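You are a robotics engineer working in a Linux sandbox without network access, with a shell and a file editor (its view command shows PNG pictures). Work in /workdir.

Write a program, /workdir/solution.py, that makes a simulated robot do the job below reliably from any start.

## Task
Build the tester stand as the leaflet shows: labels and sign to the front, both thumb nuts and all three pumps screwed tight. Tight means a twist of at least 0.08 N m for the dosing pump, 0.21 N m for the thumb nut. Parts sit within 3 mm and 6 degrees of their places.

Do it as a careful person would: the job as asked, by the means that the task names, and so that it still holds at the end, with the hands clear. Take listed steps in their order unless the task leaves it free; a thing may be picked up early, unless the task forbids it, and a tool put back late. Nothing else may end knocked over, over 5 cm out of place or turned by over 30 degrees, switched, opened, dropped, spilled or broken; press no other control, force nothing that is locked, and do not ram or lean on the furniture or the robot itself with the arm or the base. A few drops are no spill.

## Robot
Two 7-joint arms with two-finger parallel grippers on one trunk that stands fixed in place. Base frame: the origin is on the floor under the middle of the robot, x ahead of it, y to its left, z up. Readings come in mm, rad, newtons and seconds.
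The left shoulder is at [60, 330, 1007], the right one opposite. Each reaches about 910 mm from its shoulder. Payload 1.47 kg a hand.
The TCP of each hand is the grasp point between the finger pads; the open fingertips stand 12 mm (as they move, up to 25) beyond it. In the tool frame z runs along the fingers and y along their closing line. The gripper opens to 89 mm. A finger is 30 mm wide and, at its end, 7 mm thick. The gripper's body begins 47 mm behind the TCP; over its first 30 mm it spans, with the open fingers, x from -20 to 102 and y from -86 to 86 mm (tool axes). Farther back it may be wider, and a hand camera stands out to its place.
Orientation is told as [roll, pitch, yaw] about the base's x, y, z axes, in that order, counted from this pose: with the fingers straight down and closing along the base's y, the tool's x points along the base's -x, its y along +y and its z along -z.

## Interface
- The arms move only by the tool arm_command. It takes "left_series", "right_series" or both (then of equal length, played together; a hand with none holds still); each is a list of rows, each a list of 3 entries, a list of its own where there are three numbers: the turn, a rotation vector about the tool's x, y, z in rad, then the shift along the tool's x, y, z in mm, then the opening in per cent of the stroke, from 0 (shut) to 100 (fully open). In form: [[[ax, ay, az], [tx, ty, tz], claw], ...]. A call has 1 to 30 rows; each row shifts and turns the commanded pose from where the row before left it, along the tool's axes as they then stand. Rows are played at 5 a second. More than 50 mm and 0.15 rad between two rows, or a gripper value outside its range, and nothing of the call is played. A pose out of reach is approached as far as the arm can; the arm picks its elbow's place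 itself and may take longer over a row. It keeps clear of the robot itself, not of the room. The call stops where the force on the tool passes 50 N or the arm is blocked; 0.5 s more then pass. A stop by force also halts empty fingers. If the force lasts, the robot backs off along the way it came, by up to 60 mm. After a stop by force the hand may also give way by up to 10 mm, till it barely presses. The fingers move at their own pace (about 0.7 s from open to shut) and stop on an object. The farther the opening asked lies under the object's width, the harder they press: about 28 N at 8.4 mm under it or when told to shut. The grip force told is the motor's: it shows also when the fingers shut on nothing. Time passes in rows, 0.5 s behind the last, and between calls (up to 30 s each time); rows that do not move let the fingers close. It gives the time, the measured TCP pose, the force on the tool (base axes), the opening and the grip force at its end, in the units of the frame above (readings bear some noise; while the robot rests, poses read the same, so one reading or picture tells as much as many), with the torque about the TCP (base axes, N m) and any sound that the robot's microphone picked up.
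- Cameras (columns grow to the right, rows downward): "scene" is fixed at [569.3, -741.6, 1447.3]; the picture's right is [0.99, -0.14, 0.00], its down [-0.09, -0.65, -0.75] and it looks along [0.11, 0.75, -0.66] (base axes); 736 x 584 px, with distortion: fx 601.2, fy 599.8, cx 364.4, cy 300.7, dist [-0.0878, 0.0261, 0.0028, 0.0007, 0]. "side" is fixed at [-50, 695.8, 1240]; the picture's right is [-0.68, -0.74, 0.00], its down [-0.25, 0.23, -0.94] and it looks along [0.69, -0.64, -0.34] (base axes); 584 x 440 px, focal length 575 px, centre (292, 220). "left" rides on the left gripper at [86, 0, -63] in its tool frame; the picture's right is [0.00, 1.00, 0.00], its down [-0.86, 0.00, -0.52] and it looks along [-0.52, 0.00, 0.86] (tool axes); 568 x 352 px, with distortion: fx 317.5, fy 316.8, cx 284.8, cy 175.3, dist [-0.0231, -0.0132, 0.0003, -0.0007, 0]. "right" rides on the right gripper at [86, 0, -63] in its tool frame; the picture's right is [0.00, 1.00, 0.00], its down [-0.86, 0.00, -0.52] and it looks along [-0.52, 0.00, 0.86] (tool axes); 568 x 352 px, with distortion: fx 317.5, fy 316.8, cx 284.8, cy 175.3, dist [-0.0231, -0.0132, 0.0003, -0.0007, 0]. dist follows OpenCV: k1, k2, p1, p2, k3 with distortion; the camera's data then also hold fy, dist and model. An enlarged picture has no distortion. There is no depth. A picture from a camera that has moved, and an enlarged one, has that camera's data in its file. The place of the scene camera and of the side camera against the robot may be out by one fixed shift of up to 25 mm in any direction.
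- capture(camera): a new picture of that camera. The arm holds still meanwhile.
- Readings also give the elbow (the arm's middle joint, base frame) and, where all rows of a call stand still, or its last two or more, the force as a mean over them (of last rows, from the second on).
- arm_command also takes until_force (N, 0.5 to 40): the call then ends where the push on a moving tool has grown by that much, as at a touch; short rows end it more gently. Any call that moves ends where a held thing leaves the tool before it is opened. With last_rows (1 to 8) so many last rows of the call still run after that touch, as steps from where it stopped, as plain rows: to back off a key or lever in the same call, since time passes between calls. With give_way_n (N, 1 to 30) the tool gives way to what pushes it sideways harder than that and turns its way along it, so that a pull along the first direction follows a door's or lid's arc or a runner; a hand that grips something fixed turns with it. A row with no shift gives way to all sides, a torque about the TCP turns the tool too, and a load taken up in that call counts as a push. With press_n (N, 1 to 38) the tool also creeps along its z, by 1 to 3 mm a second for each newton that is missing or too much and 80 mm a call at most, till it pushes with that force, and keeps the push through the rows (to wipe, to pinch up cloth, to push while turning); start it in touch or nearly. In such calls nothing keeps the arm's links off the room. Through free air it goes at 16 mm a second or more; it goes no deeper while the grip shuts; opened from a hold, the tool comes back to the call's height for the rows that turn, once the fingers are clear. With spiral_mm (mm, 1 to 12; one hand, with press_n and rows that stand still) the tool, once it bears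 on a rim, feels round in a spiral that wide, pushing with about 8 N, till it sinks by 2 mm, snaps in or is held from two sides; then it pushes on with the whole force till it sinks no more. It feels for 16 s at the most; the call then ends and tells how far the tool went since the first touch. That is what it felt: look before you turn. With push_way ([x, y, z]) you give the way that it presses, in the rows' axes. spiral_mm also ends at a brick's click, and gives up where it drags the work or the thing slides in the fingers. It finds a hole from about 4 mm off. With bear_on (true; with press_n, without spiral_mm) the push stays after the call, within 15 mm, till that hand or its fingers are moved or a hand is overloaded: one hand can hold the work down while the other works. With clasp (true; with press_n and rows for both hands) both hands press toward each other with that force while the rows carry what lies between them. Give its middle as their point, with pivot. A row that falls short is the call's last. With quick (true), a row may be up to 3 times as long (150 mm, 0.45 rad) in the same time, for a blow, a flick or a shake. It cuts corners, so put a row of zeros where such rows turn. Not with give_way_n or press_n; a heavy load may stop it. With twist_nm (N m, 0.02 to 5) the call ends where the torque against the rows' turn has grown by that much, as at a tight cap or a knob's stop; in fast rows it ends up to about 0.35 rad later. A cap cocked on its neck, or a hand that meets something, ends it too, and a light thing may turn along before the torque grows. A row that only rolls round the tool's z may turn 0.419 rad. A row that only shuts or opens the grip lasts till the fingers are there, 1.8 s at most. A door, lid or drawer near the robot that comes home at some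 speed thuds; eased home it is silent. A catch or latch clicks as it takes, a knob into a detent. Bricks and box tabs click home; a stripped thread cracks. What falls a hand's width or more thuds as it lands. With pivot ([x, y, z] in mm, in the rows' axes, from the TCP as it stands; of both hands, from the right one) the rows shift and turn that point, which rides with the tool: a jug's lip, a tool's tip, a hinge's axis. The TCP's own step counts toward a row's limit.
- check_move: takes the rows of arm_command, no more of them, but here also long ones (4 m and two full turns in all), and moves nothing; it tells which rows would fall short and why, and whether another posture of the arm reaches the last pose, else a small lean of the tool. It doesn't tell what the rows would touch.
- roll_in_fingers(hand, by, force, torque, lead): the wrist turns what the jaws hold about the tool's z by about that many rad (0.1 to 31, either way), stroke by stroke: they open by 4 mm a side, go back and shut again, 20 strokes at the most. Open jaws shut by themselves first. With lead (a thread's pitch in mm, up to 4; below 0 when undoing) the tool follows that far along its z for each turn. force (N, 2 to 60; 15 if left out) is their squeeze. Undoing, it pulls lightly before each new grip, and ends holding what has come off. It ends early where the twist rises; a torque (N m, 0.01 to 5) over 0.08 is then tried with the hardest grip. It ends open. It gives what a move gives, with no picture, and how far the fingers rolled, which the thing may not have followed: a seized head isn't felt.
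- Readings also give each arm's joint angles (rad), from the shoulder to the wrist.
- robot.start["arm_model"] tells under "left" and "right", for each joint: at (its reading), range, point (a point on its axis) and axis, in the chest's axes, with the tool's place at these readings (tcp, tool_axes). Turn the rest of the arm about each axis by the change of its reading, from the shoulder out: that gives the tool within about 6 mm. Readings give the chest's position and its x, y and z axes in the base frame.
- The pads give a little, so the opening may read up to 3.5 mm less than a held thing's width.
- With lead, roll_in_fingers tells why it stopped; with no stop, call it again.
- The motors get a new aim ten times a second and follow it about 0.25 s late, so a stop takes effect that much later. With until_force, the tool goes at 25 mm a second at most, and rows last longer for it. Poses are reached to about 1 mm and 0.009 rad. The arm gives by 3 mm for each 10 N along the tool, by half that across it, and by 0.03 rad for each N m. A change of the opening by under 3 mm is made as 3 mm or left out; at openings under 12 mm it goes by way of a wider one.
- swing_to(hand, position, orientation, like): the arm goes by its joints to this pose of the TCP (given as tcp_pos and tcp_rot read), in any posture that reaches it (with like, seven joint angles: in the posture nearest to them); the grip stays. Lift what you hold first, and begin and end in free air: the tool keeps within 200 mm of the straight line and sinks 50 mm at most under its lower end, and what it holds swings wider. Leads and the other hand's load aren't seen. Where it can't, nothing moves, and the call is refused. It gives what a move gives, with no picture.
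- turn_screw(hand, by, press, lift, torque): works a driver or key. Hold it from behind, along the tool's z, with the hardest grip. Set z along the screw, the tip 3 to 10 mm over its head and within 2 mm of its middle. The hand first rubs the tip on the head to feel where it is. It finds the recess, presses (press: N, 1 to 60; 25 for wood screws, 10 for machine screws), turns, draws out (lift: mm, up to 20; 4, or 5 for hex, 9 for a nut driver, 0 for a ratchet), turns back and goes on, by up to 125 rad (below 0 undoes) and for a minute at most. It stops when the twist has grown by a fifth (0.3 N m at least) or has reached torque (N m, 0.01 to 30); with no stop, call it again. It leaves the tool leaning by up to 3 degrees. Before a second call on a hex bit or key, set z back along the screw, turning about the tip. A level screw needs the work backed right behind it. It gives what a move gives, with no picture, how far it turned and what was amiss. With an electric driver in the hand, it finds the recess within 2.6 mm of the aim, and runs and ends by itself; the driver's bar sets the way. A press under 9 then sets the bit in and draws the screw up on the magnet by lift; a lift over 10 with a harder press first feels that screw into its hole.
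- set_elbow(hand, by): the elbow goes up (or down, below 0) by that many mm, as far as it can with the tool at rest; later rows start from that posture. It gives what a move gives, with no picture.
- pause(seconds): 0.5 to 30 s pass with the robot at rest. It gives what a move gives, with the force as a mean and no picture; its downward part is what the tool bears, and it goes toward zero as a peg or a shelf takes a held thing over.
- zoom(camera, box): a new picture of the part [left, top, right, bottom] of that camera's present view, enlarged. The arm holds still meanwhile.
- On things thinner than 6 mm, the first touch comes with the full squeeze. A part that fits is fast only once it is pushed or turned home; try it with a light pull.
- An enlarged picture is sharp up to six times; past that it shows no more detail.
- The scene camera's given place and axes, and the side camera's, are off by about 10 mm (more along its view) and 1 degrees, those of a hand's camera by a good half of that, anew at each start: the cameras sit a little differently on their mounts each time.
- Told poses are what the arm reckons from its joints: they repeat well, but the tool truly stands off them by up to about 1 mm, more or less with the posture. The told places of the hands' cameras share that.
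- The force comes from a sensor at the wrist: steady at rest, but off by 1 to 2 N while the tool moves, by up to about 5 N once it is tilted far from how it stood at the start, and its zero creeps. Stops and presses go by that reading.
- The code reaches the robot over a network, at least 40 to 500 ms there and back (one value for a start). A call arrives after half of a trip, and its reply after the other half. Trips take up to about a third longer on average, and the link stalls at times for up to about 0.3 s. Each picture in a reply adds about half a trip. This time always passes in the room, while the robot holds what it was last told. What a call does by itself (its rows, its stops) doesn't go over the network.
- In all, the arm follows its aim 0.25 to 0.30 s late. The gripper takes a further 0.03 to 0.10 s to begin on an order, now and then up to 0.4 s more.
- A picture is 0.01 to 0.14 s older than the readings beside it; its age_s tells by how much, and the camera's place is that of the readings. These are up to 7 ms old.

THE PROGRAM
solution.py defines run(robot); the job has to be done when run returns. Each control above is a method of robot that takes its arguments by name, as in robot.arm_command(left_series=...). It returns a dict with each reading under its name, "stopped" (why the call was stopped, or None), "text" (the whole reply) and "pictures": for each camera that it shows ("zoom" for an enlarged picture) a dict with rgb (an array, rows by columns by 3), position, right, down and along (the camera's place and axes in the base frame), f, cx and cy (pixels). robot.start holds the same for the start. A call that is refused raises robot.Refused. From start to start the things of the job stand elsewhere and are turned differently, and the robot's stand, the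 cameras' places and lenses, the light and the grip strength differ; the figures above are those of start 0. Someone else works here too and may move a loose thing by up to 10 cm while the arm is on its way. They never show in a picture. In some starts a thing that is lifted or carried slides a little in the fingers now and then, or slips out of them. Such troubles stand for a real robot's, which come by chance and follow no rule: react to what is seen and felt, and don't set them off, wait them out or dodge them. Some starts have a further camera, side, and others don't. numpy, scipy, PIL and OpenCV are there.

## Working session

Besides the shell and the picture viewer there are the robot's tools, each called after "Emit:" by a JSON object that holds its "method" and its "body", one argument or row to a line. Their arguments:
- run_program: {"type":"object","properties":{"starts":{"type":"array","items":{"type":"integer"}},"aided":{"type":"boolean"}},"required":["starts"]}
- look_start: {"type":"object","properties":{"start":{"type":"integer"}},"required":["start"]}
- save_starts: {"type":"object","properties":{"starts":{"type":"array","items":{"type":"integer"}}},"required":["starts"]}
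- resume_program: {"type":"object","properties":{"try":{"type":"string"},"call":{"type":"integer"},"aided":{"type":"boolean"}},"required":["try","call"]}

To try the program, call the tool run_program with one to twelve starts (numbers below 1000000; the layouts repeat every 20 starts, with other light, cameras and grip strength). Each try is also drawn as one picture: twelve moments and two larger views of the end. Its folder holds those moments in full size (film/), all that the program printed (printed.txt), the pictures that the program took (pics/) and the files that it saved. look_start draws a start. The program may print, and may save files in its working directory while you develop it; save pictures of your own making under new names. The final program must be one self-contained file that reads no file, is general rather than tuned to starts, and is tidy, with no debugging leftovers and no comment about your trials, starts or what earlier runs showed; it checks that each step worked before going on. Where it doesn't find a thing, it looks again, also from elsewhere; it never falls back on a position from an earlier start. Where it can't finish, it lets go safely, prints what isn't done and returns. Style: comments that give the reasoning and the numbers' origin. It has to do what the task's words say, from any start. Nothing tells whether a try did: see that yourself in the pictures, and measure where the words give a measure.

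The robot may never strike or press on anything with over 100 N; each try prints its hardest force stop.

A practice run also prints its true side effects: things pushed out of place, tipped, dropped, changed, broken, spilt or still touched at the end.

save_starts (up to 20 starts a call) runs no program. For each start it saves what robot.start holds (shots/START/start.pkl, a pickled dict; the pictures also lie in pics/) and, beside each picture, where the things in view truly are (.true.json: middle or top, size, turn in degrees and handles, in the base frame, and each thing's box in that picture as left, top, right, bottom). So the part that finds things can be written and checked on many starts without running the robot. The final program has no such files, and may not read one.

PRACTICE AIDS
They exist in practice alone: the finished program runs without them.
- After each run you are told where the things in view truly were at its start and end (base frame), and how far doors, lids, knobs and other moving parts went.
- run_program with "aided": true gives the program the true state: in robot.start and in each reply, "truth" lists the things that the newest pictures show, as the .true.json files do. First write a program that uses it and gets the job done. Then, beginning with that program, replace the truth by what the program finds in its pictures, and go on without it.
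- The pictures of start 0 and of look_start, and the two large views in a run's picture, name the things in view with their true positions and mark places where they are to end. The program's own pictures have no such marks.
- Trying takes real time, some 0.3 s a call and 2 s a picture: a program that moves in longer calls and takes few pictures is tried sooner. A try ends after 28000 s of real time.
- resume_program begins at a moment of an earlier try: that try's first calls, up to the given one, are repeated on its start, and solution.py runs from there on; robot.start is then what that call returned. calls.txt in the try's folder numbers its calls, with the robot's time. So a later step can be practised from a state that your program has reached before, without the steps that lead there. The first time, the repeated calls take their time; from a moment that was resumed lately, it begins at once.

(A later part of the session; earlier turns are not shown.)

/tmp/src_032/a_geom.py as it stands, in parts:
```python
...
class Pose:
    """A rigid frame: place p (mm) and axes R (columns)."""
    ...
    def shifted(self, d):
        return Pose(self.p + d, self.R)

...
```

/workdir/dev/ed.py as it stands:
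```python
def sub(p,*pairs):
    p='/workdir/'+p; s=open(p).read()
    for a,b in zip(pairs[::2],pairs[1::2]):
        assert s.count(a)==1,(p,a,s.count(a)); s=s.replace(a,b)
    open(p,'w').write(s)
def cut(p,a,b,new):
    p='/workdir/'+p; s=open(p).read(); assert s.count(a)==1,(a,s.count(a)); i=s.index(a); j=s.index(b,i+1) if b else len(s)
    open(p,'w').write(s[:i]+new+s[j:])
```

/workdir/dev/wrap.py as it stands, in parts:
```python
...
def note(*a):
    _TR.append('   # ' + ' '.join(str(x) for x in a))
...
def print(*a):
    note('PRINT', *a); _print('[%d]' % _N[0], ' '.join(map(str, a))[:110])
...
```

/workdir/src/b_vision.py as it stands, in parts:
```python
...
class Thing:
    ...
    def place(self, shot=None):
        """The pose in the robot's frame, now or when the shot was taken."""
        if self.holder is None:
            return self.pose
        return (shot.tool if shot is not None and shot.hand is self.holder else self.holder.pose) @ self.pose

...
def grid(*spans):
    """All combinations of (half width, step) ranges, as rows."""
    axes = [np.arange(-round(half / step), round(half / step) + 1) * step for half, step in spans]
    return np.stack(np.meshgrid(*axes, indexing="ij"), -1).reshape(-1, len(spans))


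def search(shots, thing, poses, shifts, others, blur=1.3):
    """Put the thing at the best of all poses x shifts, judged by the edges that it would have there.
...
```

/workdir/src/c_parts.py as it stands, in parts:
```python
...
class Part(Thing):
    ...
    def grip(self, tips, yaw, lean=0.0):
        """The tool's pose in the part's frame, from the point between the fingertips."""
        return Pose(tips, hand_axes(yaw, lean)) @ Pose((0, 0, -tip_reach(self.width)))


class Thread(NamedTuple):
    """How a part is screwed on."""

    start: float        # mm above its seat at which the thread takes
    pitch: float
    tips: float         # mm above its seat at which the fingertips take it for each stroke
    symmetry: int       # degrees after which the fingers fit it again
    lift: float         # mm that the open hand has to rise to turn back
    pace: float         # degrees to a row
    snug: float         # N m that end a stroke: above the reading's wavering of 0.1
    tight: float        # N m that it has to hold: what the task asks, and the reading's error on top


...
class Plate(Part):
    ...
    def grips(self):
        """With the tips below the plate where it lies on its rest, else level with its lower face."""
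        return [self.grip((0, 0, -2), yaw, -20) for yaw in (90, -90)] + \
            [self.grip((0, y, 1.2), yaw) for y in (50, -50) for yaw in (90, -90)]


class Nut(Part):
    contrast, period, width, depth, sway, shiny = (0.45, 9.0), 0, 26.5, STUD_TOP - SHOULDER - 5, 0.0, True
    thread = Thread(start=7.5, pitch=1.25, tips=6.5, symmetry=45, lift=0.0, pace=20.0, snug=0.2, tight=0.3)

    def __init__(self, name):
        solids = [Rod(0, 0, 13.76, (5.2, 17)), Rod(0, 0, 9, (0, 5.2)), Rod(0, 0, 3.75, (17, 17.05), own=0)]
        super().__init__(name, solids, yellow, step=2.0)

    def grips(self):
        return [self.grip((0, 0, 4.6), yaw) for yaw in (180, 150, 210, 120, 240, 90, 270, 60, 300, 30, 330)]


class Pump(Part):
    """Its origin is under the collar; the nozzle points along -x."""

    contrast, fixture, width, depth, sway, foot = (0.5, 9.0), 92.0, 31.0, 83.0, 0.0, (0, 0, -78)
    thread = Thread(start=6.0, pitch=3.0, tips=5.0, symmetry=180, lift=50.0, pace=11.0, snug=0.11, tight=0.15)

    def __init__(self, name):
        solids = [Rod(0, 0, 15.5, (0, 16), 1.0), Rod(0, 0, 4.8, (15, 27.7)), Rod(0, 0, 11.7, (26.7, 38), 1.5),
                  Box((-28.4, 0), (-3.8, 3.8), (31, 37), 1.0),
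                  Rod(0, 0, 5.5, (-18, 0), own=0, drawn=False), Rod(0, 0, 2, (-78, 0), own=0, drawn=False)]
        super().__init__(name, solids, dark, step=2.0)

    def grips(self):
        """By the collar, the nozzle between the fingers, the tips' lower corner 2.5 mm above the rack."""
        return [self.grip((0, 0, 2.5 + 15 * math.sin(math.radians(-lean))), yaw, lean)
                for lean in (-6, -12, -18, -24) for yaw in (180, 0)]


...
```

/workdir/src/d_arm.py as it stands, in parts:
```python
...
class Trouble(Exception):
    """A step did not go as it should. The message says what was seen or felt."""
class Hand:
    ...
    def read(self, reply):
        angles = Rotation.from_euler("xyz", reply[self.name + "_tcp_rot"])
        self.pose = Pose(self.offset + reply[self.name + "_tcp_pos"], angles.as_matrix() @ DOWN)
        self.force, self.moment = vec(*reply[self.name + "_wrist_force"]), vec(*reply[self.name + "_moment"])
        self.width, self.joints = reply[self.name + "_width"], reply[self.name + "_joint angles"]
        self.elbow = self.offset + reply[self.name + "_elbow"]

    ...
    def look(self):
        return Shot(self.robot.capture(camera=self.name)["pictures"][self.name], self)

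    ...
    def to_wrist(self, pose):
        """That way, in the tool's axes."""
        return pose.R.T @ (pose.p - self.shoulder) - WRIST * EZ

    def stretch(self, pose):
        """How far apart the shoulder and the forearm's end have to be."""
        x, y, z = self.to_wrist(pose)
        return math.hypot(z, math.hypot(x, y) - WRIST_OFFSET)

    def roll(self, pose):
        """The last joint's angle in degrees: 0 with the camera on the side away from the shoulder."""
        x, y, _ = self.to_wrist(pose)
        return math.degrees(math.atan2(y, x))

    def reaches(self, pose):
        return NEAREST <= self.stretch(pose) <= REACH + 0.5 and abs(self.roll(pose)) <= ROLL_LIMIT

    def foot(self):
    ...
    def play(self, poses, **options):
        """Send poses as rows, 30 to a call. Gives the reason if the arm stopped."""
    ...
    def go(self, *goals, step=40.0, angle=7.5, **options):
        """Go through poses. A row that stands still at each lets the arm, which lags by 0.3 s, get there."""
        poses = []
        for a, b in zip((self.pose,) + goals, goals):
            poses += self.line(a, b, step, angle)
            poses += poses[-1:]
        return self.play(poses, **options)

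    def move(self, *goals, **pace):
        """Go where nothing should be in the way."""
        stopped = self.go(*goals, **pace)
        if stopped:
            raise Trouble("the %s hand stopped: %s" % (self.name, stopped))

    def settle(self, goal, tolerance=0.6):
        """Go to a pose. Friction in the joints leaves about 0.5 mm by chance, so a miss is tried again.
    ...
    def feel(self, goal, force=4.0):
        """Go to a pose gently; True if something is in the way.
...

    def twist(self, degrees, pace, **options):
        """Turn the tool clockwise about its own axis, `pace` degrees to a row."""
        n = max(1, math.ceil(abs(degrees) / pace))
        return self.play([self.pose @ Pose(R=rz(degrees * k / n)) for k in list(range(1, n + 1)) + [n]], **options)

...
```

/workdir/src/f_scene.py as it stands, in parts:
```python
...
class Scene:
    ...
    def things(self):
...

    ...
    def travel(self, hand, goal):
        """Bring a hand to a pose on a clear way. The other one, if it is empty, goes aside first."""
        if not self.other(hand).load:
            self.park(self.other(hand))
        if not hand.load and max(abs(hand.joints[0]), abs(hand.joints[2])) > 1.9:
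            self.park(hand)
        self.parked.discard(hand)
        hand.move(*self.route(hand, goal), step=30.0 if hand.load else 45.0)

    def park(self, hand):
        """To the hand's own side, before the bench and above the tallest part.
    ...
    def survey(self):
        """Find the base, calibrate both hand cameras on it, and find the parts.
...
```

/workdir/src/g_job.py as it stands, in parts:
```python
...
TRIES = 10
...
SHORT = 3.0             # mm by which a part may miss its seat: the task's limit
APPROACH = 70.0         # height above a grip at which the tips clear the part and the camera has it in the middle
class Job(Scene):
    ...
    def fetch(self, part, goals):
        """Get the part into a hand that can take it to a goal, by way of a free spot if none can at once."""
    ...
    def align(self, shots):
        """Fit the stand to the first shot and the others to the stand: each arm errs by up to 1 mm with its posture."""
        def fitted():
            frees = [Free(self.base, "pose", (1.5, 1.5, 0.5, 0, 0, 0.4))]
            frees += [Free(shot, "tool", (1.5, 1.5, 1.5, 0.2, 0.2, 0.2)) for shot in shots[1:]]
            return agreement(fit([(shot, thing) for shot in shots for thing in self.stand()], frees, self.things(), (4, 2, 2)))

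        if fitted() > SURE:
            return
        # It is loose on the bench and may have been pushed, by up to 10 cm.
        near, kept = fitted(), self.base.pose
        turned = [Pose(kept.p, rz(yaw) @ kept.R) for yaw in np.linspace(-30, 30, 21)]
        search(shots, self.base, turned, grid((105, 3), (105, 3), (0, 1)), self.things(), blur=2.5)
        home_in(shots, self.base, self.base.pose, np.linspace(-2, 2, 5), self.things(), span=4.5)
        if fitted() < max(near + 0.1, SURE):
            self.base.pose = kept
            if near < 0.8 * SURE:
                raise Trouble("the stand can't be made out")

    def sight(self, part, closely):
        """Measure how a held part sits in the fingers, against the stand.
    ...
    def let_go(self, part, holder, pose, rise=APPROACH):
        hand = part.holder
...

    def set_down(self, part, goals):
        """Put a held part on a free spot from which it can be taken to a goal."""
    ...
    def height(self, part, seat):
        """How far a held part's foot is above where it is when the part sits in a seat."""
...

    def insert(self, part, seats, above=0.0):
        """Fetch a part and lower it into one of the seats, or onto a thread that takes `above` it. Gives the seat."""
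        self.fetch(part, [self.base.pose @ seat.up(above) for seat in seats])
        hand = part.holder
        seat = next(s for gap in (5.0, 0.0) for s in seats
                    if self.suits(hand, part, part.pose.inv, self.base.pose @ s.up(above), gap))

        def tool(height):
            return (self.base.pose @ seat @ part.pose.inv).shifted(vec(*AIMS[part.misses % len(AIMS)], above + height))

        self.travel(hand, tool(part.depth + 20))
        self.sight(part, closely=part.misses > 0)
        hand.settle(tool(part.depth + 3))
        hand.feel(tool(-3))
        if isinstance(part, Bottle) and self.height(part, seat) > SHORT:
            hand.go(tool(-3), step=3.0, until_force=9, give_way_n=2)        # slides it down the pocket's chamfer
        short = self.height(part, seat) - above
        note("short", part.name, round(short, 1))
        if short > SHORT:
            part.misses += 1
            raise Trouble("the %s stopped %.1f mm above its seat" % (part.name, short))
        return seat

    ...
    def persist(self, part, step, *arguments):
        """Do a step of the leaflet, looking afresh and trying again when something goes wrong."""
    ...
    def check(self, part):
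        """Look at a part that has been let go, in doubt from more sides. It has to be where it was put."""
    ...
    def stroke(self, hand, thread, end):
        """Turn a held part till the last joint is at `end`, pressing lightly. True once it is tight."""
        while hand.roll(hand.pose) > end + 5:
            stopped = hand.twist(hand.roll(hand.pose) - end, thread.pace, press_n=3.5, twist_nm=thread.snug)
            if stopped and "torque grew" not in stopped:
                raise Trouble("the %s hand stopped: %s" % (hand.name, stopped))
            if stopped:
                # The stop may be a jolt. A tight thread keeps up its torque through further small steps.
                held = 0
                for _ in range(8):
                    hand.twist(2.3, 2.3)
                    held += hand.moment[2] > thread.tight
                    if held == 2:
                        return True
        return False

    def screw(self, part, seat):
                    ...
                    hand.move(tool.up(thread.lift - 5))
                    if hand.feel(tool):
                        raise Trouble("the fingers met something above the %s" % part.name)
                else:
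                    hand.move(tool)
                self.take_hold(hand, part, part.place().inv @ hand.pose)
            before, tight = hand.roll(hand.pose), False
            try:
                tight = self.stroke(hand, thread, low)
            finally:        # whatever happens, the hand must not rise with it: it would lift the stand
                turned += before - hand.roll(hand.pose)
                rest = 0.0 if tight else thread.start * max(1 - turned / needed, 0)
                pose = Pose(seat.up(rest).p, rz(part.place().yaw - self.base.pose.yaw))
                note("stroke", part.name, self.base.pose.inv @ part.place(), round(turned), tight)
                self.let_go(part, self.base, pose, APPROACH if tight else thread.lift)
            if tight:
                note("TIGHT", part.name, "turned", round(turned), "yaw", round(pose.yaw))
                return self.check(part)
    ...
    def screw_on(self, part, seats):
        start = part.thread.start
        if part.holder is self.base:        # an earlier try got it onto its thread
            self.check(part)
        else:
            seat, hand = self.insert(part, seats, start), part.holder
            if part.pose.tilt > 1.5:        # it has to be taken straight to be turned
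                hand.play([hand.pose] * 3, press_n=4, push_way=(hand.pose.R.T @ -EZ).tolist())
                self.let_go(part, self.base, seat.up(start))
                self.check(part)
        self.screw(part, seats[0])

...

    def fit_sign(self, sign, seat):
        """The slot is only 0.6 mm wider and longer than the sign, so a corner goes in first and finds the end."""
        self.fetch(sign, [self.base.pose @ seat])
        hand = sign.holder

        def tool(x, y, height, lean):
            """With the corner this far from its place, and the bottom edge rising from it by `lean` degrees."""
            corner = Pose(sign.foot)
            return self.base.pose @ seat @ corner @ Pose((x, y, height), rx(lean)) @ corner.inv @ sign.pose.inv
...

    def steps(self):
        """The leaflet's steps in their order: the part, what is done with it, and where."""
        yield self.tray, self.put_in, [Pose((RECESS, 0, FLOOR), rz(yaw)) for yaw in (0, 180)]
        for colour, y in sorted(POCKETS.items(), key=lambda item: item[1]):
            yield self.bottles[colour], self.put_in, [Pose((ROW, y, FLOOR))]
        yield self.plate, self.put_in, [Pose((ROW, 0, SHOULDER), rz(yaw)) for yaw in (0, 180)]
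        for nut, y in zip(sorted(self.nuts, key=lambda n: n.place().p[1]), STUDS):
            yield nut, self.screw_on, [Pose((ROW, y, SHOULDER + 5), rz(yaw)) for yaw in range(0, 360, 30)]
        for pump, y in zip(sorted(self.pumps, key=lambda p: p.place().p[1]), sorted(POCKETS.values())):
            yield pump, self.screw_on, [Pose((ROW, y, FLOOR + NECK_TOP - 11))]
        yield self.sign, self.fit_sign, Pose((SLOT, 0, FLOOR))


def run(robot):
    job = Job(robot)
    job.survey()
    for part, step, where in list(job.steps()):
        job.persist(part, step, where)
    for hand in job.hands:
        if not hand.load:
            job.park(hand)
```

```bash
cd /workdir && python3 - <<'EOF'
exec(open('dev/ed.py').read())
sub('src/c_parts.py',
'''    tight: float        # N m that it has to hold: what the task asks, and the reading's error on top
''','''    enough: float       # N m that it has to hold: what the task asks, and 0.03 for the reading's error
    tight: float        # N m that it is brought to if the fingers don't slip first
''',
'snug=0.2, tight=0.3)','snug=0.2, enough=0.24, tight=0.3)',
'snug=0.11, tight=0.15)','snug=0.11, enough=0.11, tight=0.15)',
'self.grip((0, 0, -2), yaw, -20)','self.grip((0, 0, -5.4), yaw, -20)')
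sub('src/d_arm.py',
'''        x, y, _ = self.to_wrist(pose)
        return math.degrees(math.atan2(y, x))
''','''        x, y, _ = self.to_wrist(pose)
        roll = math.degrees(math.atan2(y, x))
        if pose is self.pose:       # near the joint's ends only its reading tells which end it is
            roll += 360 * round((self.side * math.degrees(self.joints[6]) - roll) / 360)
        return roll
''',
'''    def twist(self''','''    def press(self, force, **options):
        """Push straight down."""
        self.play([self.pose] * 3, press_n=force, push_way=(self.pose.R.T @ -EZ).tolist(), **options)

    def twist(self''')
sub('src/f_scene.py',
'''        self.parked.discard(hand)
        hand.move(*self.route''','''        self.parked.discard(hand)
        hand.move(*self.route''')
sub('src/g_job.py',
'''        if isinstance(part, Bottle) and self.height(part, seat) > SHORT:
            hand.go(tool(-3), step=3.0, until_force=9, give_way_n=2)        # slides it down the pocket's chamfer
''','''        if self.height(part, seat) - above > SHORT:     # it bears on a rim: the seats have 1 mm of play at most
            note("spiral", part.name, round(self.height(part, seat) - above, 1))
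            hand.press(6.0, spiral_mm=3.0)
''',
'''                held = 0
                for _ in range(8):
                    hand.twist(2.3, 2.3)
                    held += hand.moment[2] > thread.tight
                    if held == 2:
                        return True
''','''                torques = [0.0, 0.0]
                while len(torques) < 10 and torques[-2] < thread.tight and hand.roll(hand.pose) > end - 3:
                    hand.twist(2.3, 2.3)
                    torques = sorted(torques + [hand.moment[2]])
                if torques[-2] > thread.enough:
                    return True
''',
'''                hand.play([hand.pose] * 3, press_n=4, push_way=(hand.pose.R.T @ -EZ).tolist())
''','''                hand.press(4.0)
''',
'''            try:
                tight = self.stroke''','''            try:
                if not turned:      # the thread takes at once only under a push; a pump then ends with its nozzle in front
                    hand.press(4.0)
                tight = self.stroke''',
'''        if fitted() > SURE:
            return
''','''        if not shots:
            raise Trouble("no hand gets to where it sees the stand")
        if fitted() > SURE:
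            return
''')
cut('src/g_job.py','    def fit_sign(self, sign, seat):','    def steps(self):','''    def slot_in(self, sign, seat):
        """The slot is only 0.6 mm wider and longer than the sign, so a corner goes in first and finds the end."""
        self.fetch(sign, [self.base.pose @ seat])
        hand = sign.holder

        def tool(x, y, height, lean):
            """With the corner this far from its place, and the bottom edge rising from it by `lean` degrees."""
            corner = Pose(sign.foot)
            return self.base.pose @ seat @ corner @ Pose((x, y, height), rx(lean)) @ corner.inv @ sign.pose.inv

        self.travel(hand, tool(0, 4, 32, 3))
        self.sight(sign, closely=True)
        for x in (0, 1.5, -1.5, 3, -3):
            hand.move(tool(x, 4, 20, 3), step=10.0)
            if not hand.feel(tool(x, 4, 11, 3), 3.0):
                break
        else:
            raise Trouble("the corner of the sign does not find the slot")
        hand.move(tool(x, -1, 11, 3), step=2.0)
        hand.feel(tool(0, -1, -3, 1), 3.0)
        short = self.height(sign, seat)
        note("short", sign.name, x, round(short, 1))
        if short > SHORT:
            raise Trouble("the sign stopped %.1f mm above its seat" % short)
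        self.let_go(sign, self.base, seat)

    def set_upright(self, sign, seat):
        """Nudge the sign upright, where it stands on its own edge. Leaning in the slot's play, its middle is 5 mm off.

        It tips over from 1.2 degrees on, so a finger brings it to just short of upright and lets it settle.
        """
        sign.holder, sign.pose, gap = self.base, seat, 14.0      # leaning, its top is 10 mm off
        astride = self.base.pose @ seat @ sign.grip((0, 37, 171), 90, -50)
        hand = min(self.hands, key=lambda h: h.stretch(astride))
        hand.opening = 2 * gap + sign.width
        self.travel(hand, astride.up(40))
        hand.move(astride, step=10.0)
        for _ in range(TRIES):
            hand.play([hand.pose] * 10)
            leans = [seat @ Pose(R=ry(lean)) for lean in np.linspace(-3.5, 3.5, 15)]
            share = search([hand.look()], sign, leans, grid((0, 1), (1.5, 1.5), (1.5, 1.5)), self.things())
            off, sign.pose = sign.pose(sign.middle)[0] - seat.p[0], seat
            note("lean", round(off, 1), round(share, 2))
            if abs(off) < SHORT - 0.8:
                break
            way = self.base.pose.R[:, 0] * -np.sign(off)
            hand.move(astride.shifted(way * (gap - 1)), step=1.0)
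            hand.move(astride, step=3.0)
        hand.move(astride.up(APPROACH), step=20.0)

    def fit_sign(self, sign, seat):
        if sign.lost or np.linalg.norm(sign.place().p - (self.base.pose @ seat).p) > 2 * SHORT or sign.holder in self.hands:
            self.slot_in(sign, seat)
        self.set_upright(sign, seat)
        self.check(sign)

''')
cut('src/g_job.py','def run(robot):',None,'''    def withdraw(self):
        """Set down what the hands still hold, and take them out of the way."""
        for hand in self.hands:
            try:
                if hand.load:
                    self.set_down(hand.load, None)
                self.park(hand)
            except Trouble as trouble:
                print("trouble:", trouble)


def run(robot):
    job = Job(robot)
    job.survey()
    for part, step, where in list(job.steps()):
        job.persist(part, step, where)
    for hand in job.hands:
        if not hand.load:
            job.park(hand)
''')
EOF
grep -n "q\[" runs/033_start54/trace.txt | sed -n '20,400p' | awk 'NR%25==0' | cut -c1-220 | sed 's/F\[[^]]*\] M\[[^]]*\]//'; dev/b.sh
```

```text
120:60 t=146.5 arm_ r n=4  (709.6, -77.3, 866.0; yaw -89.9, tilt 15.6)  w=42.9 q[0.5 0.9 -0.3 1.1 0.5 1.2 -1.5]
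166:90 t=217.2 arm_ l n=5  (704.6, -0.7, 904.5; yaw 179.9, tilt 15.0)  w=54.0 q[0.9 0.9 -0.6 1.1 0.4 1.0 0.3]
216:121 t=286.8 arm_ l n=2  (709.8, 7.9, 888.2; yaw 90.0, tilt 20.2)  w=48.0 q[0.5 0.9 -0.3 0.9 0.6 1.2 -1.4]
253:149 t=341.9 arm_ r n=3 {'until_force': 4.0} (710.0, -125.3, 876.7; yaw 179.9, tilt 0.3)  w=27.9 q[0.5 0.9 -0.4 1.0 0.3 1.3 0.2]
285:174 t=404.0 arm_ r n=1  (710.2, -125.8, 873.5; yaw -12.6, tilt 0.3)  w=27.9 q[0.1 0.9 0.5 1.0 -0.4 1.3 -2.5]
321:201 t=470.7 arm_ r n=9 {'until_force': 4.0} (543.9, 0.8, 768.4; yaw 179.7, tilt 0.0)  w=26.1 q[0.5 0.6 0.1 1.7 -0.1 0.8 0.6] STOP stopped in row 9 (right hand): the force on the 
361:230 t=527.8 arm_ l n=2  (709.7, 124.9, 903.4; yaw -180.0, tilt 0.5)  w=26.1 q[0.5 0.9 -0.4 0.9 0.3 1.4 0.2]
392:255 t=581.4 arm_ l n=13 {'press_n': 3.5, 'twist_nm': 0.2} (711.4, 126.0, 873.9; yaw -2.8, tilt 0.3)  w=26.1 q[0.1 0.9 0.4 1.0 -0.4 1.3 -2.7]
422:280 t=635.8 arm_ l n=13 {'press_n': 3.5, 'twist_nm': 0.2} (710.6, 126.2, 872.4; yaw 21.3, tilt 0.3)  w=26.1 q[0.1 0.9 0.4 1.0 -0.4 1.3 -2.3] STOP stopped in row 13 (left hand): t
468:310 t=708.4 arm_ r n=13 {'until_force': 4.0} (711.1, -72.0, 878.1; yaw -0.2, tilt 0.3)  w=43.2 q[0.2 1.0 0.3 0.8 -0.3 1.4 -2.7]
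496:335 t=766.6 arm_ r n=2  (710.2, -71.5, 877.9; yaw -173.8, tilt 0.2)  w=30.9 q[0.4 1.0 -0.1 0.8 0.1 1.3 0.2]
535:363 t=834.5 arm_ r n=26  (597.3, -0.5, 963.7; yaw -0.3, tilt 23.9)  w=88.5 q[0.4 0.3 0.2 1.8 -0.5 0.8 -2.2]
570:390 t=899.4 arm_ r n=1  (708.9, 0.4, 878.5; yaw -138.0, tilt 3.4)  w=30.3 q[0.5 1.2 0.1 0.5 -0.1 1.4 -0.2]
612:419 t=967.0 arm_ l n=21  (584.1, 150.5, 1021.6; yaw -35.0, tilt 28.9)  w=88.8 q[-0.2 -0.1 0.4 2.1 0.3 0.6 2.6]
660:449 t=1037.8 arm_ r n=2  (701.0, 72.5, 969.8; yaw -179.8, tilt 17.4)  w=30.9 q[0.6 1.0 -0.1 0.6 -0.1 1.3 0.6]
1766 solution.py
```

Emit:
{"method": "run_program", "body": {
  "starts": [60,61,62,63,64,65,66,67,68,69,70,71]
}}

```text
start 60: the program ran to its end; ended at 1036 s after 494 calls; force stops 0; side effects: none; picture: runs/043_start60/film.png
truly, at the start (base frame, mm): tester bottle middle [586.0, 307.0, 792.0], turned -70.0 degrees; tester bottle middle [567.0, 406.0, 792.0], turned -103.0 degrees; tester bottle middle [568.0, 216.0, 792.0], turned -81.0 degrees; locking plate middle [685.0, 330.0, 758.0], turned -90.0 degrees; drip tray middle [638.0, -281.0, 749.0], turned -87.0 degrees; tester sign middle [770.0, 290.0, 841.0], turned -90.0 degrees; dosing pump middle [748.0, -230.0, 812.0], turned -90.0 degrees; dosing pump middle [748.0, -300.0, 812.0], turned -90.0 degrees; dosing pump middle [748.0, -370.0, 812.0], turned -90.0 degrees; thumb nut middle [558.0, -235.0, 748.0], turned -74.0 degrees; thumb nut middle [586.0, -297.0, 748.0], turned -90.0 degrees; tester stand base middle [700.0, 0.0, 801.0], turned -90.0 degrees
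truly, at the end (base frame, mm): tester bottle middle [710.0, 72.0, 806.0], turned -92.0 degrees; tester bottle middle [710.0, 0.0, 806.0], turned -92.0 degrees; tester bottle middle [710.0, -72.0, 806.0], turned -91.0 degrees; locking plate middle [711.0, -1.0, 839.0], turned -90.0 degrees; drip tray middle [659.0, 1.0, 763.0], turned -90.0 degrees; tester sign middle [757.0, 0.0, 849.0], turned -90.0 degrees; dosing pump middle [703.0, 72.0, 827.0], turned -89.0 degrees; dosing pump middle [703.0, 0.0, 827.0], turned -89.0 degrees; dosing pump middle [703.0, -72.0, 827.0], turned -89.0 degrees; thumb nut middle [710.0, 126.0, 850.0], turned -94.0 degrees; thumb nut middle [710.0, -126.0, 850.0], turned -117.0 degrees
calls 494 shots 56 wall 1198

start 61: the program ran to its end; ended at 955 s after 471 calls; force stops 0; side effects: none; picture: runs/043_start61/film.png
truly, at the start (base frame, mm): tester bottle middle [608.0, 303.0, 792.0], turned -88.0 degrees; tester bottle middle [572.0, 406.0, 792.0], turned -137.0 degrees; tester bottle middle [577.0, 151.0, 792.0], turned -111.0 degrees; locking plate middle [685.0, 330.0, 758.0], turned -90.0 degrees; drip tray middle [664.0, -268.0, 749.0], turned -91.0 degrees; tester sign middle [770.0, 290.0, 841.0], turned -90.0 degrees; dosing pump middle [748.0, -230.0, 812.0], turned -90.0 degrees; dosing pump middle [748.0, -300.0, 812.0], turned -90.0 degrees; dosing pump middle [748.0, -370.0, 812.0], turned -90.0 degrees; thumb nut middle [583.0, -94.0, 748.0], turned -74.0 degrees; thumb nut middle [550.0, -201.0, 748.0], turned -91.0 degrees; tester stand base middle [700.0, 0.0, 801.0], turned -90.0 degrees
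truly, at the end (base frame, mm): tester bottle middle [710.0, 72.0, 806.0], turned -92.0 degrees; tester bottle middle [710.0, 0.0, 806.0], turned -91.0 degrees; tester bottle middle [710.0, -72.0, 806.0], turned -92.0 degrees; locking plate middle [710.0, 0.0, 839.0], turned -90.0 degrees; drip tray middle [659.0, 1.0, 763.0], turned -90.0 degrees; tester sign middle [757.0, 0.0, 849.0], turned -90.0 degrees; dosing pump middle [703.0, 72.0, 827.0], turned -92.0 degrees; dosing pump middle [703.0, 0.0, 827.0], turned -87.0 degrees; dosing pump middle [703.0, -74.0, 827.0], turned -72.0 degrees; thumb nut middle [710.0, 126.0, 850.0], turned -89.0 degrees; thumb nut middle [710.0, -126.0, 850.0], turned -118.0 degrees
[109] trouble: the fingers shut to 52.9 mm on the locking plate
calls 471 shots 58 wall 1045

start 62: the program ran to its end; ended at 994 s after 471 calls; force stops 0; side effects: none; picture: runs/043_start62/film.png
truly, at the start (base frame, mm): tester bottle middle [580.0, 296.0, 792.0], turned -68.0 degrees; tester bottle middle [542.0, 411.0, 792.0], turned -118.0 degrees; tester bottle middle [553.0, 110.0, 792.0], turned -99.0 degrees; locking plate middle [685.0, 330.0, 758.0], turned -90.0 degrees; drip tray middle [615.0, -262.0, 749.0], turned -104.0 degrees; tester sign middle [770.0, 290.0, 841.0], turned -90.0 degrees; dosing pump middle [748.0, -230.0, 812.0], turned -90.0 degrees; dosing pump middle [748.0, -300.0, 812.0], turned -90.0 degrees; dosing pump middle [748.0, -370.0, 812.0], turned -90.0 degrees; thumb nut middle [542.0, -121.0, 748.0], turned -97.0 degrees; thumb nut middle [535.0, -291.0, 748.0], turned -105.0 degrees
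truly, at the end (base frame, mm): tester bottle middle [710.0, 72.0, 806.0], turned -92.0 degrees; tester bottle middle [710.0, 0.0, 806.0], turned -91.0 degrees; tester bottle middle [710.0, -72.0, 806.0], turned -92.0 degrees; locking plate middle [711.0, 0.0, 839.0], turned -90.0 degrees; drip tray middle [659.0, 0.0, 763.0], turned -90.0 degrees; tester sign middle [755.0, 0.0, 849.0], turned -90.0 degrees; dosing pump middle [703.0, 72.0, 827.0], turned -92.0 degrees; dosing pump middle [703.0, 0.0, 827.0], turned -92.0 degrees; dosing pump middle [703.0, -72.0, 827.0], turned -91.0 degrees; thumb nut middle [710.0, 126.0, 850.0], turned -127.0 degrees; thumb nut middle [710.0, -126.0, 850.0], turned -130.0 degrees
[107] trouble: the fingers shut to 51.8 mm on the locking plate
calls 471 shots 55 wall 1151

start 63: the program ran to its end; ended at 971 s after 485 calls; force stops 0; side effects: none; picture: runs/043_start63/film.png
truly, at the start (base frame, mm): tester bottle middle [586.0, 312.0, 792.0], turned -93.0 degrees; tester bottle middle [540.0, 410.0, 792.0], turned -113.0 degrees; tester bottle middle [560.0, 209.0, 792.0], turned -81.0 degrees; locking plate middle [685.0, 330.0, 758.0], turned -90.0 degrees; drip tray middle [611.0, -264.0, 749.0], turned -87.0 degrees; tester sign middle [770.0, 290.0, 841.0], turned -90.0 degrees; dosing pump middle [748.0, -230.0, 812.0], turned -90.0 degrees; dosing pump middle [748.0, -300.0, 812.0], turned -90.0 degrees; dosing pump middle [748.0, -370.0, 812.0], turned -90.0 degrees; thumb nut middle [548.0, -218.0, 748.0], turned -116.0 degrees; thumb nut middle [543.0, -270.0, 748.0], turned -105.0 degrees
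truly, at the end (base frame, mm): tester bottle middle [710.0, 71.0, 806.0], turned -91.0 degrees; tester bottle middle [710.0, -1.0, 806.0], turned -91.0 degrees; tester bottle middle [710.0, -72.0, 806.0], turned -92.0 degrees; locking plate middle [710.0, -1.0, 839.0], turned -90.0 degrees; drip tray middle [660.0, 0.0, 763.0], turned -90.0 degrees; tester sign middle [757.0, -1.0, 849.0], turned -90.0 degrees; dosing pump middle [704.0, 72.0, 827.0], turned -91.0 degrees; dosing pump middle [703.0, 0.0, 827.0], turned -92.0 degrees; dosing pump middle [703.0, -72.0, 827.0], turned -92.0 degrees; thumb nut middle [710.0, 126.0, 850.0], turned -122.0 degrees; thumb nut middle [710.0, -126.0, 850.0], turned -117.0 degrees
calls 485 shots 57 wall 1128

start 64: the program ran to its end; ended at 516 s after 228 calls; force stops 0; side effects: none; picture: runs/043_start64/film.png
truly, at the start (base frame, mm): tester bottle middle [574.0, 296.0, 792.0], turned -74.0 degrees; tester bottle middle [609.0, 414.0, 792.0], turned -105.0 degrees; tester bottle middle [559.0, 200.0, 792.0], turned -104.0 degrees; locking plate middle [685.0, 330.0, 758.0], turned -90.0 degrees; drip tray middle [651.0, -296.0, 749.0], turned -89.0 degrees; tester sign middle [770.0, 290.0, 841.0], turned -90.0 degrees; dosing pump middle [748.0, -230.0, 812.0], turned -90.0 degrees; dosing pump middle [748.0, -300.0, 812.0], turned -90.0 degrees; dosing pump middle [748.0, -370.0, 812.0], turned -90.0 degrees; thumb nut middle [549.0, -212.0, 748.0], turned -61.0 degrees; thumb nut middle [577.0, -282.0, 748.0], turned -76.0 degrees; tester stand base middle [700.0, 0.0, 801.0], turned -90.0 degrees
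truly, at the end (base frame, mm): tester bottle middle [710.0, 71.0, 806.0], turned -90.0 degrees; tester bottle middle [710.0, -1.0, 806.0], turned -90.0 degrees; tester bottle middle [710.0, -72.0, 806.0], turned -90.0 degrees; locking plate middle [685.0, 330.0, 758.0], turned -90.0 degrees; drip tray middle [659.0, 0.0, 763.0], turned -90.0 degrees; tester sign middle [772.0, 290.0, 841.0], turned -90.0 degrees; dosing pump middle [748.0, -230.0, 812.0], turned -90.0 degrees; dosing pump middle [748.0, -300.0, 812.0], turned -90.0 degrees; dosing pump middle [748.0, -370.0, 812.0], turned -90.0 degrees; thumb nut middle [549.0, -212.0, 748.0], turned -61.0 degrees; thumb nut middle [577.0, -282.0, 748.0], turned -76.0 degrees; leaflet middle [957.0, 123.0, 873.0], turned -83.0 degrees; tester stand base middle [700.0, 0.0, 801.0], turned -90.0 degrees
[31] trouble: the fingers met something above the drip tray
[118] trouble: the fingers shut to 54.4 mm on the locking plate
[130] trouble: the fingers shut to 54.4 mm on the locking plate
[142] trouble: the fingers shut to 53.6 mm on the locking plate
[154] trouble: the fingers shut to 53.6 mm on the locking plate
[166] trouble: the fingers shut to 54.0 mm on the locking plate
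[178] trouble: the fingers shut to 53.3 mm on the locking plate
[190] trouble: the fingers shut to 54.4 mm on the locking plate
[202] trouble: the fingers shut to 54.4 mm on the locking plate
[214] trouble: the fingers shut to 54.4 mm on the locking plate
[226] trouble: the fingers shut to 53.3 mm on the locking plate
GAVE UP the locking plate could not be fitted
calls 228 shots 54 wall 475

start 65: the program ran to its end; ended at 1192 s after 507 calls; force stops 0; side effects: none; picture: runs/043_start65/film.png
truly, at the start (base frame, mm): tester bottle middle [570.0, 307.0, 792.0], turned -83.0 degrees; tester bottle middle [571.0, 402.0, 792.0], turned -112.0 degrees; tester bottle middle [555.0, 98.0, 792.0], turned -59.0 degrees; locking plate middle [685.0, 330.0, 758.0], turned -90.0 degrees; drip tray middle [676.0, -271.0, 749.0], turned -96.0 degrees; tester sign middle [770.0, 290.0, 841.0], turned -90.0 degrees; dosing pump middle [748.0, -230.0, 812.0], turned -90.0 degrees; dosing pump middle [748.0, -300.0, 812.0], turned -90.0 degrees; dosing pump middle [748.0, -370.0, 812.0], turned -90.0 degrees; thumb nut middle [541.0, -252.0, 748.0], turned -67.0 degrees; thumb nut middle [594.0, -183.0, 748.0], turned -85.0 degrees
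truly, at the end (base frame, mm): tester bottle middle [710.0, 72.0, 806.0], turned -92.0 degrees; tester bottle middle [710.0, 0.0, 806.0], turned -91.0 degrees; tester bottle middle [710.0, -72.0, 806.0], turned -91.0 degrees; locking plate middle [710.0, -1.0, 839.0], turned -90.0 degrees; drip tray middle [659.0, 0.0, 763.0], turned -90.0 degrees; tester sign middle [757.0, 0.0, 849.0], turned -90.0 degrees; dosing pump middle [703.0, 72.0, 827.0], turned -92.0 degrees; dosing pump middle [703.0, 0.0, 827.0], turned -90.0 degrees; dosing pump middle [703.0, -72.0, 827.0], turned -91.0 degrees; thumb nut middle [710.0, -126.0, 850.0], turned -99.0 degrees; thumb nut middle [710.0, 126.0, 850.0], turned -111.0 degrees
[33] trouble: the fingers shut to 0.0 mm on the drip tray
[120] trouble: the fingers shut to 52.9 mm on the locking plate
[208] trouble: the thumb nut is not where it was
calls 507 shots 64 wall 1301

start 66: the program ran to its end; ended at 1047 s after 492 calls; force stops 0; side effects: none; picture: runs/043_start66/film.png
truly, at the start (base frame, mm): tester bottle middle [546.0, 298.0, 792.0], turned -83.0 degrees; tester bottle middle [557.0, 398.0, 792.0], turned -137.0 degrees; tester bottle middle [614.0, 252.0, 792.0], turned -84.0 degrees; locking plate middle [685.0, 330.0, 758.0], turned -90.0 degrees; drip tray middle [639.0, -278.0, 749.0], turned -70.0 degrees; tester sign middle [770.0, 290.0, 841.0], turned -90.0 degrees; dosing pump middle [748.0, -230.0, 812.0], turned -90.0 degrees; dosing pump middle [748.0, -300.0, 812.0], turned -90.0 degrees; dosing pump middle [748.0, -370.0, 812.0], turned -90.0 degrees; thumb nut middle [555.0, -186.0, 748.0], turned -60.0 degrees; thumb nut middle [533.0, -315.0, 748.0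], turned -65.0 degrees; tester stand base middle [700.0, 0.0, 801.0], turned -90.0 degrees
truly, at the end (base frame, mm): tester bottle middle [710.0, 72.0, 806.0], turned -92.0 degrees; tester bottle middle [710.0, 0.0, 806.0], turned -91.0 degrees; tester bottle middle [710.0, -72.0, 806.0], turned -92.0 degrees; locking plate middle [710.0, 0.0, 839.0], turned -90.0 degrees; drip tray middle [658.0, 0.0, 763.0], turned -90.0 degrees; tester sign middle [757.0, 0.0, 849.0], turned -90.0 degrees; dosing pump middle [703.0, 73.0, 827.0], turned -98.0 degrees; dosing pump middle [703.0, 0.0, 827.0], turned -91.0 degrees; dosing pump middle [703.0, -72.0, 827.0], turned -91.0 degrees; thumb nut middle [710.0, 126.0, 850.0], turned -81.0 degrees; thumb nut middle [710.0, -126.0, 850.0], turned -95.0 degrees
[66] trouble: the orange bottle stopped 4.6 mm above its seat
calls 492 shots 60 wall 1222

start 67: the program ran to its end; ended at 1069 s after 524 calls; force stops 0; side effects: none; picture: runs/043_start67/film.png
truly, at the start (base frame, mm): tester bottle middle [594.0, 295.0, 792.0], turned -61.0 degrees; tester bottle middle [575.0, 397.0, 792.0], turned -75.0 degrees; tester bottle middle [591.0, 191.0, 792.0], turned -93.0 degrees; locking plate middle [685.0, 330.0, 758.0], turned -90.0 degrees; drip tray middle [677.0, -334.0, 749.0], turned -94.0 degrees; tester sign middle [770.0, 290.0, 841.0], turned -90.0 degrees; dosing pump middle [748.0, -230.0, 812.0], turned -90.0 degrees; dosing pump middle [748.0, -300.0, 812.0], turned -90.0 degrees; dosing pump middle [748.0, -370.0, 812.0], turned -90.0 degrees; thumb nut middle [558.0, -221.0, 748.0], turned -102.0 degrees; thumb nut middle [585.0, -284.0, 748.0], turned -68.0 degrees
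truly, at the end (base frame, mm): tester bottle middle [710.0, 72.0, 806.0], turned -92.0 degrees; tester bottle middle [710.0, 0.0, 806.0], turned -91.0 degrees; tester bottle middle [710.0, -72.0, 806.0], turned -92.0 degrees; locking plate middle [710.0, 0.0, 839.0], turned -90.0 degrees; drip tray middle [659.0, 0.0, 763.0], turned -90.0 degrees; tester sign middle [757.0, 0.0, 849.0], turned -90.0 degrees; dosing pump middle [704.0, 69.0, 827.0], turned -66.0 degrees; dosing pump middle [703.0, 0.0, 827.0], turned -92.0 degrees; dosing pump middle [703.0, -72.0, 827.0], turned -92.0 degrees; thumb nut middle [710.0, 126.0, 850.0], turned -142.0 degrees; thumb nut middle [710.0, -126.0, 850.0], turned -79.0 degrees
[32] trouble: the right hand stopped: stopped in row 19 (right hand): the held thing left the tool; the commanded p
[102] trouble: the left hand stopped: stopped in row 5 (left hand): the held thing left the tool; the commanded pose
[116] trouble: the left hand stopped: stopped in row 12 (left hand): the held thing left the tool; the commanded pos
[146] trouble: the fingers shut to 55.1 mm on the locking plate
calls 524 shots 68 wall 1225

start 68: the program ran to its end; ended at 550 s after 262 calls; force stops 0; side effects: none; picture: runs/043_start68/film.png
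truly, at the start (base frame, mm): tester bottle middle [568.0, 293.0, 792.0], turned -95.0 degrees; tester bottle middle [571.0, 422.0, 792.0], turned -112.0 degrees; tester bottle middle [606.0, 198.0, 792.0], turned -80.0 degrees; locking plate middle [685.0, 330.0, 758.0], turned -90.0 degrees; drip tray middle [634.0, -264.0, 749.0], turned -99.0 degrees; tester sign middle [770.0, 290.0, 841.0], turned -90.0 degrees; dosing pump middle [748.0, -230.0, 812.0], turned -90.0 degrees; dosing pump middle [748.0, -300.0, 812.0], turned -90.0 degrees; dosing pump middle [748.0, -370.0, 812.0], turned -90.0 degrees; thumb nut middle [536.0, -256.0, 748.0], turned -116.0 degrees; thumb nut middle [565.0, -336.0, 748.0], turned -87.0 degrees; tester stand base middle [700.0, 0.0, 801.0], turned -90.0 degrees
truly, at the end (base frame, mm): tester bottle middle [710.0, 71.0, 806.0], turned -90.0 degrees; tester bottle middle [710.0, -1.0, 806.0], turned -90.0 degrees; tester bottle middle [710.0, -72.0, 806.0], turned -90.0 degrees; locking plate middle [711.0, -1.0, 839.0], turned -90.0 degrees; drip tray middle [658.0, 0.0, 763.0], turned -90.0 degrees; tester sign middle [772.0, 290.0, 841.0], turned -90.0 degrees; dosing pump middle [748.0, -230.0, 812.0], turned -90.0 degrees; dosing pump middle [748.0, -300.0, 812.0], turned -90.0 degrees; dosing pump middle [748.0, -370.0, 812.0], turned -90.0 degrees; thumb nut middle [602.0, 39.0, 748.0], turned -113.0 degrees; thumb nut middle [710.0, -126.0, 850.0], turned -121.0 degrees; tester stand base middle [700.0, 0.0, 801.0], turned -90.0 degrees; leaflet middle [979.0, -114.0, 873.0], turned -88.0 degrees
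[135] trouble: the fingers shut to 14.4 mm on the thumb nut
[224] trouble: the left hand stopped: stopped in row 5 (left hand): the held thing left the tool; the commanded pose
[230] trouble: no hand can take the thumb nut where it is
[234] trouble: no hand can take the thumb nut where it is
[238] trouble: no hand can take the thumb nut where it is
[242] trouble: no hand can take the thumb nut where it is
[246] trouble: no hand can take the thumb nut where it is
[250] trouble: no hand can take the thumb nut where it is
[254] trouble: no hand can take the thumb nut where it is
[258] trouble: no hand can take the thumb nut where it is
[262] trouble: no hand can take the thumb nut where it is
GAVE UP the thumb nut could not be fitted
calls 262 shots 53 wall 573

start 69: the program ran to its end; ended at 921 s after 443 calls; force stops 0; side effects: none; picture: runs/043_start69/film.png
truly, at the start (base frame, mm): tester bottle middle [562.0, 318.0, 792.0], turned -97.0 degrees; tester bottle middle [563.0, 417.0, 792.0], turned -112.0 degrees; tester bottle middle [568.0, 149.0, 792.0], turned -98.0 degrees; locking plate middle [685.0, 330.0, 758.0], turned -90.0 degrees; drip tray middle [668.0, -313.0, 749.0], turned -89.0 degrees; tester sign middle [770.0, 290.0, 841.0], turned -90.0 degrees; dosing pump middle [748.0, -230.0, 812.0], turned -90.0 degrees; dosing pump middle [748.0, -300.0, 812.0], turned -90.0 degrees; dosing pump middle [748.0, -370.0, 812.0], turned -90.0 degrees; thumb nut middle [563.0, -177.0, 748.0], turned -124.0 degrees; thumb nut middle [554.0, -309.0, 748.0], turned -112.0 degrees
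truly, at the end (base frame, mm): tester bottle middle [710.0, 72.0, 806.0], turned -91.0 degrees; tester bottle middle [710.0, 0.0, 806.0], turned -91.0 degrees; tester bottle middle [710.0, -72.0, 806.0], turned -91.0 degrees; locking plate middle [710.0, -1.0, 839.0], turned -90.0 degrees; drip tray middle [659.0, 0.0, 763.0], turned -90.0 degrees; tester sign middle [755.0, 0.0, 849.0], turned -90.0 degrees; dosing pump middle [703.0, 72.0, 827.0], turned -91.0 degrees; dosing pump middle [703.0, 0.0, 827.0], turned -92.0 degrees; dosing pump middle [703.0, -72.0, 827.0], turned -91.0 degrees; thumb nut middle [710.0, 126.0, 850.0], turned -151.0 degrees; thumb nut middle [710.0, -126.0, 850.0], turned -142.0 degrees
calls 443 shots 53 wall 1045

start 70: the program ran to its end; ended at 1105 s after 457 calls; force stops 0; side effects: none; picture: runs/043_start70/film.png
truly, at the start (base frame, mm): tester bottle middle [546.0, 310.0, 792.0], turned -98.0 degrees; tester bottle middle [575.0, 417.0, 792.0], turned -125.0 degrees; tester bottle middle [574.0, 198.0, 792.0], turned -82.0 degrees; locking plate middle [685.0, 330.0, 758.0], turned -90.0 degrees; drip tray middle [643.0, -266.0, 749.0], turned -96.0 degrees; tester sign middle [770.0, 290.0, 841.0], turned -90.0 degrees; dosing pump middle [748.0, -230.0, 812.0], turned -90.0 degrees; dosing pump middle [748.0, -300.0, 812.0], turned -90.0 degrees; dosing pump middle [748.0, -370.0, 812.0], turned -90.0 degrees; thumb nut middle [580.0, -206.0, 748.0], turned -103.0 degrees; thumb nut middle [540.0, -260.0, 748.0], turned -112.0 degrees
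truly, at the end (base frame, mm): tester bottle middle [710.0, 71.0, 806.0], turned -92.0 degrees; tester bottle middle [709.0, -1.0, 806.0], turned -92.0 degrees; tester bottle middle [709.0, -73.0, 806.0], turned -92.0 degrees; locking plate middle [710.0, -1.0, 839.0], turned -90.0 degrees; drip tray middle [658.0, 0.0, 763.0], turned -90.0 degrees; tester sign middle [757.0, -2.0, 849.0], turned -90.0 degrees; dosing pump middle [703.0, 71.0, 827.0], turned -91.0 degrees; dosing pump middle [703.0, -1.0, 827.0], turned -91.0 degrees; dosing pump middle [702.0, -73.0, 827.0], turned -94.0 degrees; thumb nut middle [710.0, 125.0, 850.0], turned 52.0 degrees; thumb nut middle [709.0, -127.0, 850.0], turned -125.0 degrees
calls 457 shots 56 wall 1279

start 71: the program ran to its end; ended at 974 s after 462 calls; force stops 0; side effects: none; picture: runs/043_start71/film.png
truly, at the start (base frame, mm): tester bottle middle [582.0, 298.0, 792.0], turned -103.0 degrees; tester bottle middle [546.0, 394.0, 792.0], turned -86.0 degrees; tester bottle middle [571.0, 140.0, 792.0], turned -90.0 degrees; locking plate middle [685.0, 330.0, 758.0], turned -90.0 degrees; drip tray middle [672.0, -257.0, 749.0], turned -88.0 degrees; tester sign middle [770.0, 290.0, 841.0], turned -90.0 degrees; dosing pump middle [748.0, -230.0, 812.0], turned -90.0 degrees; dosing pump middle [748.0, -300.0, 812.0], turned -90.0 degrees; dosing pump middle [748.0, -370.0, 812.0], turned -90.0 degrees; thumb nut middle [585.0, -216.0, 748.0], turned -67.0 degrees; thumb nut middle [556.0, -266.0, 748.0], turned -85.0 degrees; tester stand base middle [700.0, 0.0, 801.0], turned -90.0 degrees
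truly, at the end (base frame, mm): tester bottle middle [710.0, 72.0, 806.0], turned -92.0 degrees; tester bottle middle [710.0, 0.0, 806.0], turned -91.0 degrees; tester bottle middle [710.0, -72.0, 806.0], turned -92.0 degrees; locking plate middle [711.0, 0.0, 839.0], turned -90.0 degrees; drip tray middle [660.0, 1.0, 763.0], turned -90.0 degrees; tester sign middle [759.0, 0.0, 849.0], turned -90.0 degrees; dosing pump middle [703.0, 72.0, 827.0], turned -92.0 degrees; dosing pump middle [703.0, 0.0, 827.0], turned -87.0 degrees; dosing pump middle [703.0, -72.0, 827.0], turned -88.0 degrees; thumb nut middle [710.0, 126.0, 850.0], turned -94.0 degrees; thumb nut middle [710.0, -126.0, 850.0], turned -98.0 degrees
calls 462 shots 55 wall 1111
```

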